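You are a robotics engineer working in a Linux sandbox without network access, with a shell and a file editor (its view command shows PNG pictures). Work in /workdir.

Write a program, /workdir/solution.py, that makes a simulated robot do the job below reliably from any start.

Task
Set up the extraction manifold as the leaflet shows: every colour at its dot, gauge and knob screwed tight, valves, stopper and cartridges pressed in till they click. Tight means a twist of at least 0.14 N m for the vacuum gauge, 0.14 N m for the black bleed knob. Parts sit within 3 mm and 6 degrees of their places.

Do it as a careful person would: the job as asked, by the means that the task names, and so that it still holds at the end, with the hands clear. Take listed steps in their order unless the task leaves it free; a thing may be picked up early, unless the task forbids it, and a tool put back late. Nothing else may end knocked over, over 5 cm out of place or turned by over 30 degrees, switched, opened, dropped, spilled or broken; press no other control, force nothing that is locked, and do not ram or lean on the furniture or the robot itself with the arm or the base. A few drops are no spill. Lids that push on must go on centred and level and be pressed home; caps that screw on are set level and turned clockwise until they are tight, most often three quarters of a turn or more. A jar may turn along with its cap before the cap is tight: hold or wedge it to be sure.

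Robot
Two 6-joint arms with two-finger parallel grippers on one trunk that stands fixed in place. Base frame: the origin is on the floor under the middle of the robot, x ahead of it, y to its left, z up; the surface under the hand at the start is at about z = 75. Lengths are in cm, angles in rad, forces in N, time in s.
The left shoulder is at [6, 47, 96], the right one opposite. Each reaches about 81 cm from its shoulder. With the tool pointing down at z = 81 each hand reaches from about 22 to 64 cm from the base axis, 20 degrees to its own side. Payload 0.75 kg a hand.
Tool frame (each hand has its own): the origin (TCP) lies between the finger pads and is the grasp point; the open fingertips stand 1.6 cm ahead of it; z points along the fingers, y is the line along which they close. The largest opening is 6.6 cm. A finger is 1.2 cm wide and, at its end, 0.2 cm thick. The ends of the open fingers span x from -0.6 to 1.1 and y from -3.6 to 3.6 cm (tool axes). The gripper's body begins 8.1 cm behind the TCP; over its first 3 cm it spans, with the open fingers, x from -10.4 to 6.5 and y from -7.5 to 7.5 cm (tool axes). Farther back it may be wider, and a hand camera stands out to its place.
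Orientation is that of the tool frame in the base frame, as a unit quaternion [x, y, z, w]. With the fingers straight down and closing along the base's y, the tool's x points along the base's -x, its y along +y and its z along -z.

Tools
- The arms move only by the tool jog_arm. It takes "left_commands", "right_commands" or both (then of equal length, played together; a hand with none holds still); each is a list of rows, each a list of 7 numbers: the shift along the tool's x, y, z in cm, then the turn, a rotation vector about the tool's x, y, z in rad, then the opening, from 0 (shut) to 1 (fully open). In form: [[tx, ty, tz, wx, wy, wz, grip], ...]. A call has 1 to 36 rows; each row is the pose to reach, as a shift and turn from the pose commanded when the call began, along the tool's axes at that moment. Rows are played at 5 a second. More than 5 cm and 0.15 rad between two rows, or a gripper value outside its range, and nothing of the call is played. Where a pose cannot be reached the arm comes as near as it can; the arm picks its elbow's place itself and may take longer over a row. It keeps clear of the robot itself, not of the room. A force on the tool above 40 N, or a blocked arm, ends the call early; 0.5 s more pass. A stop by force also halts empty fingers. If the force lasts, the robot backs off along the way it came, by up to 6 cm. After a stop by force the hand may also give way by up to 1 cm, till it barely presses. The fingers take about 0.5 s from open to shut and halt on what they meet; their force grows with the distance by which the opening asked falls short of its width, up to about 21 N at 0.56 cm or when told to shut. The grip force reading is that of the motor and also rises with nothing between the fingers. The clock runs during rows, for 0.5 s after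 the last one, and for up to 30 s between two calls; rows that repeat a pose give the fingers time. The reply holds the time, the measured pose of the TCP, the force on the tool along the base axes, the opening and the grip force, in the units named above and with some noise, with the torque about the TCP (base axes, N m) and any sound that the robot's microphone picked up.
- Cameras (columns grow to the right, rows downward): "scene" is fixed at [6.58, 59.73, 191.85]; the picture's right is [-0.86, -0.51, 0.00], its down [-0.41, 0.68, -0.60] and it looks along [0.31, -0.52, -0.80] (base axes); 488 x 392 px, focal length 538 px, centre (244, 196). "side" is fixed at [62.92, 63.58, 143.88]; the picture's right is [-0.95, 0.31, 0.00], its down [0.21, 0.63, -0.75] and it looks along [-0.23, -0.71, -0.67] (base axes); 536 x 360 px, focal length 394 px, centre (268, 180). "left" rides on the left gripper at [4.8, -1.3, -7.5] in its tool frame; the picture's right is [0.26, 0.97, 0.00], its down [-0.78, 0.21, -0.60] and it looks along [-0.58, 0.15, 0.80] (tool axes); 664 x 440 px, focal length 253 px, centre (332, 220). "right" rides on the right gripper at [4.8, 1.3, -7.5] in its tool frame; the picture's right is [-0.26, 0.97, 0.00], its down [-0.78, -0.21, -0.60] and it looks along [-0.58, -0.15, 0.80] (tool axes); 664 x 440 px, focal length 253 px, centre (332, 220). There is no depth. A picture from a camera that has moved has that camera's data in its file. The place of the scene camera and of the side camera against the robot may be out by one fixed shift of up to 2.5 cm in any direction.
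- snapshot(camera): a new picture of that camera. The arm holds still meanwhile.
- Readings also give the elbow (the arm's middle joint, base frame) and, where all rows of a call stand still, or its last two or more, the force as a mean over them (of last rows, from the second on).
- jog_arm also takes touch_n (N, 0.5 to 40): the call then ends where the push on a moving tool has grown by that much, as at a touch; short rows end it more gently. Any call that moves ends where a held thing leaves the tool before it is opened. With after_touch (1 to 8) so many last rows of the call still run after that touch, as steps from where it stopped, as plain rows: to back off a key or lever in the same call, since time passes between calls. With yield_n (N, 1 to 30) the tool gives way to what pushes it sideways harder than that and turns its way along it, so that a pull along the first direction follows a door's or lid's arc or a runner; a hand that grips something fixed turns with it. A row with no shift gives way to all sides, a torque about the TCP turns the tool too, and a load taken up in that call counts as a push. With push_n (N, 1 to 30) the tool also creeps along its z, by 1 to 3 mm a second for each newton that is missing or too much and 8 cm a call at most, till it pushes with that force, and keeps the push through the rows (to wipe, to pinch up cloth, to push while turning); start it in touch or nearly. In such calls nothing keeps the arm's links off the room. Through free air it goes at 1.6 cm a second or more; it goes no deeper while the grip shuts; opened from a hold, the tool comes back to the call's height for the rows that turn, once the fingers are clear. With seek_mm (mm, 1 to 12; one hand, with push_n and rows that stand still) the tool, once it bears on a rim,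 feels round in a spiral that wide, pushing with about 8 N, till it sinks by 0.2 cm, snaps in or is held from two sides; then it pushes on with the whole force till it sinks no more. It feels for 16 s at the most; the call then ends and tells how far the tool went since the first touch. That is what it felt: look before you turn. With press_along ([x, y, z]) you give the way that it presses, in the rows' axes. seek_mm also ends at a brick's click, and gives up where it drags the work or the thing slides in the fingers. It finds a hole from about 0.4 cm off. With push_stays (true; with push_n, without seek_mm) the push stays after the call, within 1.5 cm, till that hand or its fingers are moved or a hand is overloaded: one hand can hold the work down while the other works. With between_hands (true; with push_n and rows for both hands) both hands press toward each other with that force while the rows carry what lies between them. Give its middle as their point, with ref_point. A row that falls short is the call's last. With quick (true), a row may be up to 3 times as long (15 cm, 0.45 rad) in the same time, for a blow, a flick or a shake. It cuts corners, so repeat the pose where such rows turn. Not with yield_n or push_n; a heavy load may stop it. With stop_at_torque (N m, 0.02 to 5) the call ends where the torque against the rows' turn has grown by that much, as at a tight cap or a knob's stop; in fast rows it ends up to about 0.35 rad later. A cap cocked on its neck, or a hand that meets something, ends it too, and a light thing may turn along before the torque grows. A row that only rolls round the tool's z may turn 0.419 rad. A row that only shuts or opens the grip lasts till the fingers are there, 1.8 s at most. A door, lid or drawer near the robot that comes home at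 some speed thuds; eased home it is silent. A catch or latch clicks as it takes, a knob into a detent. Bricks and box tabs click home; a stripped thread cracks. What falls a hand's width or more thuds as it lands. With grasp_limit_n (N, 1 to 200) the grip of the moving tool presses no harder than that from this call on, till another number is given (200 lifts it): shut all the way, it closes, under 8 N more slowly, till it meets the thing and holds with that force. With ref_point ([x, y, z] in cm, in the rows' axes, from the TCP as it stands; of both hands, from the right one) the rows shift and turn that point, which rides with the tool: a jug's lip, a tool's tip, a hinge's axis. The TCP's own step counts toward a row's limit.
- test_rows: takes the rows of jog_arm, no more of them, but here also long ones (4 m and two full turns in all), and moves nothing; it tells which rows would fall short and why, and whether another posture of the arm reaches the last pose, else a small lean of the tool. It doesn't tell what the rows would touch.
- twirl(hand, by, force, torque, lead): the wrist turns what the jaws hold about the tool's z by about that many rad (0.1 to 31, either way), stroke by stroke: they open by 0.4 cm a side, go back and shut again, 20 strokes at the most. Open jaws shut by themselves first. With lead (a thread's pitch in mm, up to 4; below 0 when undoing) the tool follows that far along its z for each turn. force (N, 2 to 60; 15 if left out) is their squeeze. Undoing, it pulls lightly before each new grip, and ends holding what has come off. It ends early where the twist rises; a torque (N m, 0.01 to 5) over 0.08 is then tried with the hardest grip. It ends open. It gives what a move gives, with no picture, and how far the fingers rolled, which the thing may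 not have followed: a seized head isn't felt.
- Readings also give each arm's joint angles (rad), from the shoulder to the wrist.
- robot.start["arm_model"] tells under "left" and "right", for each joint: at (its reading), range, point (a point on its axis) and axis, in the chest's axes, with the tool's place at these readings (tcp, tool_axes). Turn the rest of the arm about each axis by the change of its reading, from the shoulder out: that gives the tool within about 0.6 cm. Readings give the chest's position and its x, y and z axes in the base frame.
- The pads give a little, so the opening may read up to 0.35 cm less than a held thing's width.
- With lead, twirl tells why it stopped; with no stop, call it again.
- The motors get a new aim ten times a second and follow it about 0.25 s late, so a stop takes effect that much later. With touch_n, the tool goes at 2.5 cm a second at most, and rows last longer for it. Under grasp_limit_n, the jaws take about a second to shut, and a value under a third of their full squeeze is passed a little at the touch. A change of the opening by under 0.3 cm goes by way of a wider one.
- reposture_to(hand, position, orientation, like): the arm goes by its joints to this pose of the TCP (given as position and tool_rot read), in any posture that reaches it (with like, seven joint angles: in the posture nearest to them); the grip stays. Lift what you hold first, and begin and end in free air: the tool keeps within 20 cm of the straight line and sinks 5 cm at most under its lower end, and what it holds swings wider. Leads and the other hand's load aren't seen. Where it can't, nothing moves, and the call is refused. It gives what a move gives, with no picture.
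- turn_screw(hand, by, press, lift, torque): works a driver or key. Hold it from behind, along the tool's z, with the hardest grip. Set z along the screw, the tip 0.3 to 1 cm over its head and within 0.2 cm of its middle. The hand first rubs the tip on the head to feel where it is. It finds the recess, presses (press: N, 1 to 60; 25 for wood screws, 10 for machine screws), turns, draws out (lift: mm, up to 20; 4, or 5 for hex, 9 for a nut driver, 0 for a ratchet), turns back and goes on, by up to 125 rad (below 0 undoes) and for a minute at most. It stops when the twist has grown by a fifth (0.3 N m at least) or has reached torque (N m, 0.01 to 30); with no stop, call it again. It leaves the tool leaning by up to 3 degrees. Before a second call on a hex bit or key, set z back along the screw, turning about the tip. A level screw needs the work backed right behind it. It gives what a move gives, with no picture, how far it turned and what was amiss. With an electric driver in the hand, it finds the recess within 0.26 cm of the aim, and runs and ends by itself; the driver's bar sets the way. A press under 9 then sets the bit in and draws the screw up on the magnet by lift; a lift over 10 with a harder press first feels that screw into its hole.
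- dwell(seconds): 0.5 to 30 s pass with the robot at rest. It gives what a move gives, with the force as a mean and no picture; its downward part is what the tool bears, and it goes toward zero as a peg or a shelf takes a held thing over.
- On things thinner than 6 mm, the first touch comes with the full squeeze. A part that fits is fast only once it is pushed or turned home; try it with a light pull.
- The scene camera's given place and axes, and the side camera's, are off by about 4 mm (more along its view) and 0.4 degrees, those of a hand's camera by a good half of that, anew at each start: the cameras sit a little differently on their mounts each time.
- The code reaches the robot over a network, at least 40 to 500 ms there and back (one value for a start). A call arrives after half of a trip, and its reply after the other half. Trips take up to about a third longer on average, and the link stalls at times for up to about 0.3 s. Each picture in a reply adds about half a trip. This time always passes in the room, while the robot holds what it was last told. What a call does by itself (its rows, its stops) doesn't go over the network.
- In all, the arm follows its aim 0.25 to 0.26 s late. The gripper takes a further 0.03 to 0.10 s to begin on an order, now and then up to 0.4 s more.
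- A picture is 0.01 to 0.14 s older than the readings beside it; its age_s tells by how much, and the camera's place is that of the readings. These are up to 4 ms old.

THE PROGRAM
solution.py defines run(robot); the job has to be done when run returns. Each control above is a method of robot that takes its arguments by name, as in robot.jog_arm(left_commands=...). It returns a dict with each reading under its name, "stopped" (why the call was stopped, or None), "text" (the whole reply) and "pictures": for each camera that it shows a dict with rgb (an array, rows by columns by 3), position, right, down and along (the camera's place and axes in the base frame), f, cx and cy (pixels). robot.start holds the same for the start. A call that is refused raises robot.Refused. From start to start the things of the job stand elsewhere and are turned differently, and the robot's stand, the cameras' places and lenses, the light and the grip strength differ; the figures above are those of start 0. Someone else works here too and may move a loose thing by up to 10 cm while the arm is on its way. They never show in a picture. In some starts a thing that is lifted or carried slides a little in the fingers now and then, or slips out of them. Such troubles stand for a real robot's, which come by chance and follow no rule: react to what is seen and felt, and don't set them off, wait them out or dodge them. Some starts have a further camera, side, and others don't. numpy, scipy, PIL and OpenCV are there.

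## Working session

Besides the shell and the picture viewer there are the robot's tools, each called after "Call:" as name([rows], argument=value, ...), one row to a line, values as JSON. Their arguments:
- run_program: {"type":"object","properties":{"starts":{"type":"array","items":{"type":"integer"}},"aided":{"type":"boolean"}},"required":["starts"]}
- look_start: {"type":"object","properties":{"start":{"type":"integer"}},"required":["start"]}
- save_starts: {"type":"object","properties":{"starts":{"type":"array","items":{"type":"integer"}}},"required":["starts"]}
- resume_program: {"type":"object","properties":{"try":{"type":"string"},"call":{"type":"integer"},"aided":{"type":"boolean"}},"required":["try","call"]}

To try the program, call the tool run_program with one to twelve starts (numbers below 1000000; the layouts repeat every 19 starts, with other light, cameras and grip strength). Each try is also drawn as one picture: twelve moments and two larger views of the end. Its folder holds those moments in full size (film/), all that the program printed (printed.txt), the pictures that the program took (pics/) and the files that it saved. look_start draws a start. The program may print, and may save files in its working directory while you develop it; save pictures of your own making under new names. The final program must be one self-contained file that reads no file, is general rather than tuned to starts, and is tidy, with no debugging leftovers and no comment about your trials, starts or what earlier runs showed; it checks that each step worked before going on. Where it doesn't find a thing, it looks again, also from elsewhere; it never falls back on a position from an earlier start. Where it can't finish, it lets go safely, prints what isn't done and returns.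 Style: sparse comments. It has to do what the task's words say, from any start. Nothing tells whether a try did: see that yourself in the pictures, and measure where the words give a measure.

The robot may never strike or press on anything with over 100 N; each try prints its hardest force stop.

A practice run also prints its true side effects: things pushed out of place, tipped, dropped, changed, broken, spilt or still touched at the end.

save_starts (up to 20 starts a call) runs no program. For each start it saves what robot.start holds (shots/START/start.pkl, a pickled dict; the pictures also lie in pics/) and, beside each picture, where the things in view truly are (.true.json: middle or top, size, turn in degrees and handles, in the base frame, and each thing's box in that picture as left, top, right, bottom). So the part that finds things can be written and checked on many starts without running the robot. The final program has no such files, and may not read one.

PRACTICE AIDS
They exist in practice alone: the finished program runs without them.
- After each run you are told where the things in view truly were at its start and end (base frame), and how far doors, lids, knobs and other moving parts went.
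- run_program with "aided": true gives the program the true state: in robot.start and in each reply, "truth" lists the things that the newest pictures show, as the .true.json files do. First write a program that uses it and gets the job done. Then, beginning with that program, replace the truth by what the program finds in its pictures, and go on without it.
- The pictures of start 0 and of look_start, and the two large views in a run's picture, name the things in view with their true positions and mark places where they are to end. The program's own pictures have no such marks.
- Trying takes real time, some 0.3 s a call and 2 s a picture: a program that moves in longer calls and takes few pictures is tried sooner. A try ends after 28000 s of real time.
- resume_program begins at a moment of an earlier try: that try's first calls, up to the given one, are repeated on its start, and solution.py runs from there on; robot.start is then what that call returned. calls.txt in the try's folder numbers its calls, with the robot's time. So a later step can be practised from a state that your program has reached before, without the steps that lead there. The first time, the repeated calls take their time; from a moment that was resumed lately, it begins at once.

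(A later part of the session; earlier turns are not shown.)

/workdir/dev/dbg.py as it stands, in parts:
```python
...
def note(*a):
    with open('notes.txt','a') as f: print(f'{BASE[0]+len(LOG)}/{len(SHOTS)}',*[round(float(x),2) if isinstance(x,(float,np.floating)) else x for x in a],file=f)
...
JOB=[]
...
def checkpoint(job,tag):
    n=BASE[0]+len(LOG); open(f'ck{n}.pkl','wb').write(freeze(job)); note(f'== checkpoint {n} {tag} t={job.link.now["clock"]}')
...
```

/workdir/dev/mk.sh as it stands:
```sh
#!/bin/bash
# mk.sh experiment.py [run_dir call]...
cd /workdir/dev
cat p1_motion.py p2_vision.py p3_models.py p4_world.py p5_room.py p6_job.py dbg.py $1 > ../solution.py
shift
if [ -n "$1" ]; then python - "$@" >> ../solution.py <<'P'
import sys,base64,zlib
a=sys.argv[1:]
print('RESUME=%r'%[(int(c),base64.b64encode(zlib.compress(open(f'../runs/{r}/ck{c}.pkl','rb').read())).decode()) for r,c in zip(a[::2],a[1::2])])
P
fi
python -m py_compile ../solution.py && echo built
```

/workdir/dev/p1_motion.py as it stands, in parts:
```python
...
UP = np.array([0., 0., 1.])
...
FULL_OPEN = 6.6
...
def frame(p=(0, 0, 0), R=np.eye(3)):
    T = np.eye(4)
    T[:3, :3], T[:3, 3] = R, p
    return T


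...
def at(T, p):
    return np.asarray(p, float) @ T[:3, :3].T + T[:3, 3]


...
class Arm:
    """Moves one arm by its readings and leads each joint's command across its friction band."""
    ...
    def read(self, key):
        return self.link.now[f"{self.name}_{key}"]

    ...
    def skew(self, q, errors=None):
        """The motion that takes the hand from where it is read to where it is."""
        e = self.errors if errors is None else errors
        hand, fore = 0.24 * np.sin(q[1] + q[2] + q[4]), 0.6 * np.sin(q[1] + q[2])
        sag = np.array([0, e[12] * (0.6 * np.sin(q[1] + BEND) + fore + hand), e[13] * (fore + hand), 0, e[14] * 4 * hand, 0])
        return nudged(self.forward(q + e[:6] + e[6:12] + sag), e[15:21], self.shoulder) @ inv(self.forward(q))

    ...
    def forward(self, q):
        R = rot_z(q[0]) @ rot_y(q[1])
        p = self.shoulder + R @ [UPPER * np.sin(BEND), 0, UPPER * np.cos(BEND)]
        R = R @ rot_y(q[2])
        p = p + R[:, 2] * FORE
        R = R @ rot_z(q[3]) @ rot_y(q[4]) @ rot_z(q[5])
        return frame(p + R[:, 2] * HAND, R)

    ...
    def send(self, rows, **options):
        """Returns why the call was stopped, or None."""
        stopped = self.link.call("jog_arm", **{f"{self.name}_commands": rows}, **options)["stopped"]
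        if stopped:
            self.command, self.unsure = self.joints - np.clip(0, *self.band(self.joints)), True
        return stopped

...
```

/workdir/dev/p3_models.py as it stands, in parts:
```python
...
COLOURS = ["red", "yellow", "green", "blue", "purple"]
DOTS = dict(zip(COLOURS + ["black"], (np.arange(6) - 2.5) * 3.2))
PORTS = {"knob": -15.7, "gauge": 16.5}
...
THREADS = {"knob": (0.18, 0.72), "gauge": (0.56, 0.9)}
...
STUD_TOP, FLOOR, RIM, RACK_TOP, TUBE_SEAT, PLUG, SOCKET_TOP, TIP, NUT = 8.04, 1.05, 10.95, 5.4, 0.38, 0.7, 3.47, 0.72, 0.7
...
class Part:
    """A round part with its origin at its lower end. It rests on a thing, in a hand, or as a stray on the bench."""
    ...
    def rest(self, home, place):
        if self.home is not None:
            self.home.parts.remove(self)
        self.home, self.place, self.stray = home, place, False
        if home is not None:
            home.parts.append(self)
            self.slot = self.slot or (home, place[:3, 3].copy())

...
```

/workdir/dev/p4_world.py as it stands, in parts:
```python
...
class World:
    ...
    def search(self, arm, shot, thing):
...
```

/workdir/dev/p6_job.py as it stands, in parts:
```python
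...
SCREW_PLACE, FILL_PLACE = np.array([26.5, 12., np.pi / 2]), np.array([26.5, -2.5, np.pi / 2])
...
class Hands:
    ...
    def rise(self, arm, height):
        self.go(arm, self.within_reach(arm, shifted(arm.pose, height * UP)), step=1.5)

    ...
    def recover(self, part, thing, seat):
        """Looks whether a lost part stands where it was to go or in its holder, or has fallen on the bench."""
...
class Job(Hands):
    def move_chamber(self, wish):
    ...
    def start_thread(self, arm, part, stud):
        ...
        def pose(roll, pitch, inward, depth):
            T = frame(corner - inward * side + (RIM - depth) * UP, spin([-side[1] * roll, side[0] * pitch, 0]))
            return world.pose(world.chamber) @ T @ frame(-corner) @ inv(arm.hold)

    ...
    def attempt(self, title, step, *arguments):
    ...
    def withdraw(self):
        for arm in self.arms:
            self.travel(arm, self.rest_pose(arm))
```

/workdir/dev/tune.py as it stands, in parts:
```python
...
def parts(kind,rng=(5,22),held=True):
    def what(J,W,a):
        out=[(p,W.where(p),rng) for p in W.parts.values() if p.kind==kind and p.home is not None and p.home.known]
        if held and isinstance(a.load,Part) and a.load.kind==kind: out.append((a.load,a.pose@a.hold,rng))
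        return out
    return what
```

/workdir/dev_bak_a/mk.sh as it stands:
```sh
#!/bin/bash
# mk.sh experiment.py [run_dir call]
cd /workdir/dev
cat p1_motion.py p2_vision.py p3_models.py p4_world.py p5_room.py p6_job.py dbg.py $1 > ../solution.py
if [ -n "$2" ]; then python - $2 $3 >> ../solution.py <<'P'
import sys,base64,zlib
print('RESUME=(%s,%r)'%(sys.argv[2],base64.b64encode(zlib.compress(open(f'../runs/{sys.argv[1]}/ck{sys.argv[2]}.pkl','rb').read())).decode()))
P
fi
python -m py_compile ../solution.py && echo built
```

```bash
cd /workdir/runs; cat 044_start166/notes.txt | cut -c1-330
```

```text
90/0 ## 2 screwing the knob on
92/0 resync [-0.03 -0.07  0.07 -0.    0.    0.  ]
94/1 look left ['cha+'] [26.89 11.86  1.68]
97/2 look right ['cha+'] [26.94 11.79  1.68]
97/2 locate knob 0.02 1 [-15.7    0.     7.86] [0. 0.]
99/3 look right ['cha-']
99/3 locate knob 0.04 1 [-15.7    0.     7.86] [0. 0.]
102/4 look left ['sta+'] [50.03 20.56 -0.01]
104/5 look left ['sta+'] [50.03 20.56 -0.01]
104/5 locate knob 0.17 2 [-3.5  0.   0.5] [0. 0.]
106/6 look left ['sta+'] [50.03 20.56 -0.01]
106/6 locate knob 0.22 3 [-3.5  0.   0.5] [0. 0.]
108/7 look left ['cha+', 'sta+'] [26.99 11.83  1.67] [50.03 20.56 -0.01]
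110/8 look left ['cha+', 'sta+'] [26.96 11.86  1.68] [50.03 20.56 -0.01]
112/9 look left ['cha+', 'sta+'] [26.95 11.82  1.68] [50.02 20.55 -0.01]
112/9 stray [(0.98, 68, array([42.22, 15.9 , 76.59]), array([-0.29,  0.82,  0.49])), (0.98, 67, array([42.22, 15.9 , 76.59]), array([-0.29,  0.82,  0.48])), (0.95, 67, array([42.23, 15.9 , 76.59]), array([-0.34,  0.82,  0.46]))]
114/10 look left ['cha-', 'sta+'] [50.02 20.55 -0.01]
116/11 look left ['cha-', 'sta+'] [50.02 20.55 -0.01]
118/12 look left ['cha-', 'sta+'] [50.02 20.55 -0.01]
118/12 stray [(0.99, 86, array([42.21, 15.89, 76.57]), array([-0.3 ,  0.83,  0.46])), (0.99, 86, array([42.22, 15.9 , 76.58]), array([-0.32,  0.83,  0.45])), (0.99, 86, array([42.21, 15.89, 76.57]), array([-0.3 ,  0.83,  0.47]))]
118/12 turn up 2.2 1.1 left [ 0.14 -0.36 -0.92] [-0.32  0.56 -0.76] [40.39 19.32 77.37]
122/12 close 2.8 2.66 20.5
124/12 resync [ 0.07 -0.05  0.16 -0.   -0.   -0.  ]
126/12 set down [[-0.01 40.12]
 [ 0.01 20.01]
 [ 1.   75.02]] 2.66
131/13 look left ['cha+', 'sta+'] [26.92 11.88  1.68] [50.02 20.55 -0.01]
133/14 look left ['cha+', 'sta+'] [26.94 11.9   1.68] [50.02 20.55 -0.01]
135/15 look left ['cha+', 'sta+'] [26.92 11.89  1.68] [50.01 20.55 -0.  ]
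135/15 stray [(1.0, 54, array([40.09, 19.99, 76.71]), array([ 0.05, -0.02,  1.  ])), (1.0, 54, array([40.09, 19.99, 76.71]), array([ 0.04, -0.02,  1.  ])), (1.0, 54, array([40.09, 19.99, 76.71]), array([ 0.04, -0.02,  1.  ]))]
137/16 look left ['cha-', 'sta+'] [50.01 20.55 -0.01]
139/17 look left ['cha-', 'sta+'] [50.02 20.56 -0.01]
141/18 look left ['cha-', 'sta+'] [50.02 20.56 -0.01]
141/18 stray [(1.0, 81, array([40.07, 20.01, 76.77]), array([-0.  , -0.02,  1.  ])), (1.0, 80, array([40.07, 20.01, 76.77]), array([ 0.  , -0.02,  1.  ])), (1.0, 80, array([40.07, 20.01, 76.77]), array([ 0.  , -0.02,  1.  ]))]
141/18 pick knob 0.6 0.0 -0.07 -1.15
144/19 look left ['sta+'] [50.02 20.56 -0.01]
144/19 locate knob 0.93 24 [40.07 20.01 74.97] [-0. -0.]
146/20 look left ['sta+'] [50.02 20.56 -0.01]
146/20 locate knob 0.96 38 [40.06 20.02 74.99] [-0.  0.]
147/20 at [-0.09  0.01 -0.15]
148/20 close 2.8 2.65 19.8
149/21 look left []
149/21 in hand 0 0.89 24 [ 0.   -0.06 -0.02 -0.   -0.    0.  ]
151/21 resync [ 0.02 -0.05  0.24  0.    0.    0.  ]
153/22 look left ['cha+'] [26.97 11.81  1.68]
153/22 in hand 0 1.0 26 [-0.    0.04  0.03  0.    0.   -0.  ]
155/23 look left ['cha+'] [27.   11.83  1.68]
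155/23 in hand 0 1.0 27 [ 0.02 -0.02  0.02 -0.   -0.    0.  ]
156/23 miss [-0.    0.    0.14] [ 0.  0. -0.]
158/23 set on [ 0.04  0.01 -0.14]
161/24 look left ['cha+'] [27.01 11.84  1.68]
161/24 in hand 0 0.93 25 [ 0.02  0.1  -0.03  0.   -0.01 -0.  ]
161/24 started [ 0.    0.04 -0.13]
166/25 look left ['cha+'] [26.96 11.95  1.68]
166/25 locate knob 0.82 27 [-15.7    0.01   7.91] [-0. -0.]
166/25 stroke -0.13 [ 0.1  -0.02 -0.41  0.01 -0.01 -0.01]
175/26 look left ['cha+'] [26.93 11.93  1.68]
175/26 locate knob 0.85 31 [-15.7    0.01   7.83] [-0. -0.]
175/26 stroke -0.21 [ 0.06  0.1  -0.2   0.    0.   -0.01]
183/27 look left ['cha+'] [26.95 11.93  1.68]
183/27 locate knob 0.84 31 [-15.69   0.01   7.74] [ 0. -0.]
183/27 stroke -0.3 [-0.02  0.14 -0.37  0.    0.   -0.  ]
192/28 look left ['cha+'] [26.88 11.95  1.68]
192/28 locate knob 0.84 32 [-15.7    0.01   7.68] [-0. -0.]
192/28 stroke -0.36 [ 0.01  0.16 -0.59  0.01 -0.   -0.01]
201/29 look left ['cha+'] [26.8  11.95  1.67]
201/29 locate knob 0.78 28 [-15.69   0.01   7.58] [ 0. -0.]
201/29 stroke -0.46 [-0.23  0.21 -0.55  0.01  0.01 -0.01]
210/30 look left ['cha+'] [26.45 12.06  1.69]
210/30 locate knob 0.79 29 [-15.7    0.01   7.49] [ 0. -0.]
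210/30 stroke -0.55 [-0.3   0.19 -0.67  0.02  0.   -0.02]
219/31 look left ['cha+'] [26.23 12.22  1.69]
219/31 locate knob 0.77 29 [-15.68   0.01   7.42] [-0. -0.]
219/31 stroke -0.62 [-0.17  0.22 -0.69  0.02  0.01 -0.01]
223/31 >> jog_arm stopped in row 8 (left hand): the torque grew by the amount asked; the commanded pose is now the measured one
251/31 tighten 19.5 [0.13 0.27 0.26 0.25 0.33 0.28 0.29 0.42 0.38 0.32 0.35 0.33 0.3  0.34 0.27 0.3  0.27 0.31 0.23 0.25 0.29 0.29 0.32 0.34 0.33 0.34 0.42]
255/32 look left ['cha+'] [26.13 12.32  1.68]
255/32 locate knob 1.0 31 [-15.69   0.01   7.36] [0.01 0.  ]
255/32 inspect [ 0.02  0.02 -0.06]
255/32 screwed -0.68
255/32 == checkpoint 255 screwing the knob on t=454.9
257/32 resync [ 0.06  0.03  0.16  0.   -0.   -0.02]
```

Call:
resume_program(try="043_start171", call=191)

```text
start 171: the program ran to its end; ended at 629 s after 171 calls; force stops 0; side effects: none; picture: runs/045_start171/film.png
truly, at the start (base frame, cm): glass vacuum chamber middle [37.6, -6.0, 80.5], turned 60.0 degrees; white tube rack middle [64.5, -13.2, 79.3], turned 87.0 degrees; manifold lid middle [65.0, 11.6, 76.7], turned -91.0 degrees; red banded collection tube middle [60.8, 28.5, 79.8], turned -90.0 degrees; yellow banded collection tube middle [49.4, 28.5, 79.8], turned -90.0 degrees; green banded collection tube middle [64.6, 28.5, 79.8], turned -90.0 degrees; blue banded collection tube middle [53.2, 28.5, 79.8], turned -90.0 degrees; purple banded collection tube middle [57.0, 28.5, 79.8], turned -90.0 degrees; red flow valve middle [51.8, -33.0, 77.4], turned -90.0 degrees; red banded sorbent cartridge middle [65.1, -40.5, 78.8], turned -90.0 degrees; yellow flow valve middle [63.2, -33.0, 77.4], turned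 -90.0 degrees; yellow banded sorbent cartridge middle [57.5, -40.5, 78.8], turned -90.0 degrees; green flow valve middle [48.0, -33.0, 77.4], turned -90.0 degrees; green banded sorbent cartridge middle [53.7, -40.5, 78.8], turned -90.0 degrees; blue flow valve middle [67.0, -33.0, 77.4], turned -90.0 degrees; blue banded sorbent cartridge middle [61.3, -40.5, 78.8], turned -90.0 degrees
truly, at the end (base frame, cm): glass vacuum chamber middle [26.1, 12.3, 80.5], turned 87.0 degrees; white tube rack middle [64.5, -13.2, 79.3], turned 87.0 degrees; manifold lid middle [65.0, 11.6, 76.7], turned -91.0 degrees; red banded collection tube middle [60.8, 28.5, 79.8], turned -90.0 degrees; yellow banded collection tube middle [49.4, 28.5, 79.8], turned -90.0 degrees; green banded collection tube middle [64.6, 28.5, 79.8], turned -90.0 degrees; blue banded collection tube middle [53.2, 28.5, 79.8], turned -90.0 degrees; purple banded collection tube middle [57.0, 28.5, 79.8], turned -90.0 degrees; red flow valve middle [51.8, -33.0, 77.4], turned -90.0 degrees; red banded sorbent cartridge middle [65.1, -40.5, 78.8], turned -90.0 degrees; yellow flow valve middle [63.2, -33.0, 77.4], turned -90.0 degrees; yellow banded sorbent cartridge middle [57.5, -40.5, 78.8], turned -90.0 degrees; green flow valve middle [48.0, -33.0, 77.4], turned -90.0 degrees; green banded sorbent cartridge middle [53.7, -40.5, 78.8], turned -90.0 degrees; blue flow valve middle [67.0, -33.0, 77.4], turned -90.0 degrees; blue banded sorbent cartridge middle [61.3, -40.5, 78.8], turned -90.0 degrees
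```

```bash
cd /workdir/runs; cat 045_start171/notes.txt | cut -c1-330
```

```text
195/0 ## 3 screwing the gauge on
197/0 resync [-0.04  0.04  0.01  0.    0.   -0.  ]
199/1 look left ['cha+'] [26.79 11.87  1.51]
201/2 look left ['cha+'] [26.82 11.87  1.51]
201/2 locate gauge 0.09 4 [16.5   0.    7.48] [0. 0.]
203/3 look left ['cha+'] [26.84 11.87  1.51]
203/3 locate gauge 0.2 9 [16.5   0.    7.48] [0. 0.]
205/4 look left ['sta+'] [49.84 20.3  -0.  ]
207/5 look left ['sta+'] [49.84 20.3  -0.  ]
207/5 locate gauge 0.2 8 [3.5 0.  0.5] [0. 0.]
209/6 look left ['sta+'] [49.84 20.3  -0.  ]
209/6 locate gauge 0.27 11 [3.5 0.  0.5] [0. 0.]
211/7 look left ['cha+', 'sta-'] [26.83 11.87  1.51]
213/8 look left ['cha+', 'sta+'] [26.83 11.86  1.51] [49.85 20.29 -0.  ]
215/9 look left ['cha+', 'sta-'] [26.85 11.86  1.51]
215/9 stray [(0.57, 38, array([33.6 , 23.97, 76.85]), array([-0.12, -0.99,  0.06])), (0.54, 37, array([33.73, 23.94, 76.96]), array([-0.06, -0.99,  0.1 ])), (0.54, 36, array([33.63, 23.96, 76.88]), array([-0.11, -0.99,  0.07]))]
218/10 look left ['cha+', 'sta+'] [26.86 11.9   1.51] [49.85 20.3  -0.  ]
220/11 look left ['cha+', 'sta+'] [26.82 11.9   1.51] [49.85 20.3  -0.  ]
222/12 look left ['cha+', 'sta+'] [26.84 11.91  1.51] [49.85 20.3  -0.  ]
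222/12 stray [(0.5, 68, array([33.38, 23.99, 76.86]), array([-0.14, -0.99,  0.09])), (0.5, 66, array([33.36, 23.99, 76.88]), array([-0.14, -0.99,  0.09])), (0.5, 66, array([33.35, 24.01, 76.84]), array([-0.16, -0.98,  0.08]))]
222/12 turn up 1000.0 1.48
222/12 drag chamber left [10.97 -0.27 10.55] 4.71 0 slide [26.81 10.29  1.51] [26.5  -7.5   1.51] 16.17 1
225/13 look left ['cha+'] [26.85 11.92  1.51]
227/14 look left ['cha+'] [26.93 11.9   1.51]
228/14 at [ 0.1  -0.1   0.03]
229/14 close 0.6 0.58 31.9
231/14 dragged [ 0.46  0.66 -0.22] 0.6
234/14 resync [ 0.   -0.02  0.11 -0.    0.   -0.  ]
236/15 look left ['cha+'] [26.81 -6.75  1.51]
238/16 look left ['cha+', 'sta+'] [26.8  -6.75  1.51] [49.85 20.3  -0.  ]
240/17 look left ['cha-', 'sta+'] [49.85 20.3  -0.  ]
242/18 look left ['cha+', 'sta-'] [26.84 -6.89  1.51]
242/18 stray [(0.59, 53, array([33.52, 23.99, 76.96]), array([-0.13, -0.99,  0.08])), (0.56, 51, array([33.57, 24.01, 76.89]), array([-0.13, -0.99,  0.06])), (0.53, 48, array([33.57, 24.  , 76.89]), array([-0.13, -0.99,  0.06]))]
244/19 look left ['cha-', 'sta-']
246/20 look left ['cha-', 'sta+'] [49.85 20.3  -0.  ]
248/21 look left ['cha-', 'sta-']
248/21 stray [(0.57, 74, array([33.3 , 24.  , 76.95]), array([-0.16, -0.98,  0.08])), (0.55, 73, array([33.28, 24.01, 76.94]), array([-0.18, -0.98,  0.08])), (0.56, 71, array([33.29, 24.02, 76.95]), array([-0.16, -0.98,  0.07]))]
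248/21 turn up 3.1 1.49 left [ 0.12  0.71 -0.7 ] [-0.56  0.32 -0.76] [37.68 24.61 77.94]
252/21 close 4.2 4.08 32.0
254/21 resync [-0.03  0.06  0.11  0.    0.    0.  ]
256/21 set down [[ 0.01 37.15]
 [-0.01 25.14]
 [ 1.   74.94]] 4.08
261/22 look left ['cha+', 'sta+'] [26.82 -6.85  1.51] [49.85 20.3  -0.  ]
263/23 look left ['cha-', 'sta+'] [49.85 20.3  -0.  ]
265/24 look left ['cha-', 'sta+'] [49.85 20.3  -0.  ]
265/24 stray [(0.97, 69, array([37.43, 24.92, 77.16]), array([-0.05,  0.01,  1.  ])), (0.97, 69, array([37.43, 24.92, 77.16]), array([-0.05,  0.01,  1.  ])), (0.97, 69, array([37.43, 24.92, 77.16]), array([-0.05,  0.01,  1.  ]))]
267/25 look left ['cha+', 'sta+'] [26.83 -6.84  1.51] [49.85 20.3  -0.  ]
269/26 look left ['cha-', 'sta+'] [49.85 20.31 -0.  ]
271/27 look left ['cha-', 'sta+'] [49.85 20.31 -0.  ]
271/27 stray [(0.98, 104, array([37.42, 24.94, 77.18]), array([-0.03, -0.  ,  1.  ])), (0.97, 103, array([37.42, 24.94, 77.18]), array([-0.03, -0.  ,  1.  ])), (0.97, 102, array([37.42, 24.94, 77.18]), array([-0.03, -0.  ,  1.  ]))]
271/27 drag chamber left [10.97 -0.27 10.55] 4.71 0 slide [26.8  -5.26  1.51] [26.5  12.    1.51] 15.87 1
274/28 look left ['cha+'] [26.8  -6.8   1.51]
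276/29 look left ['cha+'] [26.84 -6.83  1.51]
277/29 at [-0.07 -0.01 -0.2 ]
278/29 close 0.6 0.58 31.8
280/29 dragged [-0.19 -0.22 -0.42] 0.58
283/29 resync [-0.   -0.    0.07  0.    0.    0.  ]
285/30 look left ['cha+'] [26.38 11.82  1.52]
285/30 pick gauge 1.5 0.0 -0.11 -0.72
288/31 look left ['sta+'] [49.84 20.31 -0.  ]
288/31 locate gauge 0.86 40 [37.41 24.91 74.8 ] [0. 0.]
290/32 look left ['sta+'] [49.84 20.31 -0.  ]
290/32 locate gauge 0.75 36 [37.41 24.93 74.79] [0. 0.]
291/32 at [-0.04 -0.08  0.05]
292/32 close 4.2 4.08 31.8
293/33 look left []
293/33 in hand 0 0.7 26 [-0.03  0.05 -0.05  0.   -0.   -0.  ]
295/33 resync [ 0.06 -0.06  0.14 -0.   -0.   -0.  ]
297/34 look left ['cha+'] [26.41 11.8   1.52]
297/34 in hand 0 0.89 33 [ 0.03 -0.05 -0.06  0.    0.01  0.  ]
299/35 look left ['cha+'] [26.39 11.79  1.52]
299/35 in hand 0 0.88 31 [ 0.04 -0.01 -0.01  0.    0.   -0.  ]
300/35 miss [-0.07  0.07  0.32] [ 0.  0. -0.]
302/35 set on [ 0.02  0.09 -0.59]
305/36 look left ['cha+'] [26.47 11.63  1.51]
305/36 in hand 0 0.92 36 [ 0.04  0.07 -0.02  0.    0.02 -0.  ]
305/36 started [-0.26  0.04 -0.38]
310/37 look left ['cha+'] [26.6  11.83  1.53]
310/37 locate gauge 0.82 37 [16.5   0.    7.45] [0.01 0.01]
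310/37 stroke -0.59 [ 0.09 -0.31  0.05 -0.02 -0.   -0.01]
319/38 look left ['cha+'] [26.65 11.82  1.53]
319/38 locate gauge 0.85 38 [16.5  -0.01  7.38] [0.01 0.01]
319/38 stroke -0.66 [-0.07  0.01 -0.07  0.   -0.   -0.03]
327/39 look left ['cha+'] [26.75 11.82  1.54]
327/39 locate gauge 0.83 38 [16.51 -0.    7.27] [0.01 0.01]
327/39 stroke -0.77 [-0.1  -0.05 -0.02 -0.   -0.   -0.03]
335/40 look left ['cha+'] [26.59 11.81  1.53]
335/40 locate gauge 0.86 38 [16.51 -0.01  7.16] [0.01 0.01]
335/40 stroke -0.88 [-0.06  0.02  0.06  0.   -0.   -0.03]
337/40 >> jog_arm stopped in row 5 (left hand): the torque grew by the amount asked; the commanded pose is now the measured one
354/40 tighten 31.2 [0.1  0.29 0.3  0.29 0.23 0.22 0.25 0.3  0.29 0.26 0.23 0.25 0.29 0.32 0.37 0.59]
358/41 look left ['cha+'] [26.43 11.86  1.52]
358/41 locate gauge 0.93 44 [16.5  -0.    7.15] [ 0.01 -0.  ]
358/41 inspect [ 0.01 -0.01 -0.01]
358/41 screwed -0.89
358/41 == checkpoint 358 screwing the gauge on t=622.1
360/41 resync [ 0.02 -0.04  0.1   0.    0.   -0.01]
```

```bash
cd /workdir/dev; cat > e10.py <<'E'


PLAN={}
_play=Arm.play
def play(self,commands,**o):
    load=self.load; todo=PLAN.get(load.name) if load is not None else None
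    if todo and not o:
        W=JOB[0].world; d=todo[0]
        goal=at(W.pose(W.chamber),[PORTS.get(load.name,0),0,0])
        far=[np.linalg.norm((self.skew(q)@self.forward(q)@self.hold)[:2,3]-goal[:2]) for q in commands]
        high=[(self.forward(q)@self.hold)[2,3]>W.bench+(RIM if isinstance(load,Thing) else 5) for q in commands]
        if not isinstance(PLAN.get('armed'),str) and max(far)>9: PLAN['armed']=load.name
        hit=[k for k in range(len(commands)) if far[k]<d and high[k]]
        if hit and PLAN.get('armed')==load.name:
            k=hit[0]; todo.pop(0); PLAN['armed']=None
            rows=self.rows(commands[:k+1]); g=min((self.read('opening')+1.2)/FULL_OPEN,1)
            rows+= [rows[-1][:6]+[g]]*3+[rows[-1][:6]+[0.]]*2
            self.send(rows[:36][:-5]+rows[-5:] if len(rows)>36 else rows)
            self.command,self.unsure=commands[k],True
            note('TEST DROP',load.name,d,far[k],(self.pose@self.hold)[:3,3])
            return 'the held thing left the tool'
    return _play(self,commands,**o)
Arm.play=play
@guarded
def run(J):
    W=J.world
    m=re.search(r'start(\d+)',os.getcwd()); n=int(m.group(1)) if m else int(J.link.robot.start['pictures']['scene']['rgb'].sum())
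    rng=np.random.default_rng(n); note('plan',n,os.getcwd())
    J.attempt('survey',J.survey); J.attempt('knob',J.find_knob)
    if n%3==0:
        PLAN.update(knob=[rng.choice([0.6,3,7])],gauge=[rng.choice([0.6,3,7,14])])
        for name in ('knob','gauge'):
            def step():
                part,stud=W.parts[name],np.array([PORTS[name],0,STUD_TOP])
                J.recover(part,W.chamber,stud-THREADS[name][0]*UP)
                if part.home is not W.chamber:
                    J.move_chamber(SCREW_PLACE); J.start_thread(J.left,part,stud); J.rise(J.left,5)
            note('##',name); print(name,J.attempt(name,step)); checkpoint(J,name)
    else:
        PLAN.update(rack=[rng.choice([0.6,1.2,2.5]),rng.choice([3.5,5,7.5])],lid=[rng.choice([0.6,1.5,3]),rng.choice([4.5,6,8])])
        J.patience=5
        note('## rack'); print('rack',J.attempt('rack',J.set_rack)); checkpoint(J,'rack')
        COLOURS_=list(COLOURS)
        for c in COLOURS: Part('tube',c).rest(W.rack,frame([DOTS[c],0,-20]))
        for p in W.rack.parts: p.body=p.blocks=[]
        J.patience=5
        note('## lid'); print('lid',J.attempt('lid',J.set_lid)); checkpoint(J,'lid')
    J.withdraw()
E
./mk.sh e10.py; python - <<'E'
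import pickle
s=pickle.load(open('/workdir/shots/0/start.pkl','rb')); print(s['pictures'].keys())
E
nproc
```

```text
built
dict_keys(['scene', 'right', 'left', 'side'])
2
```

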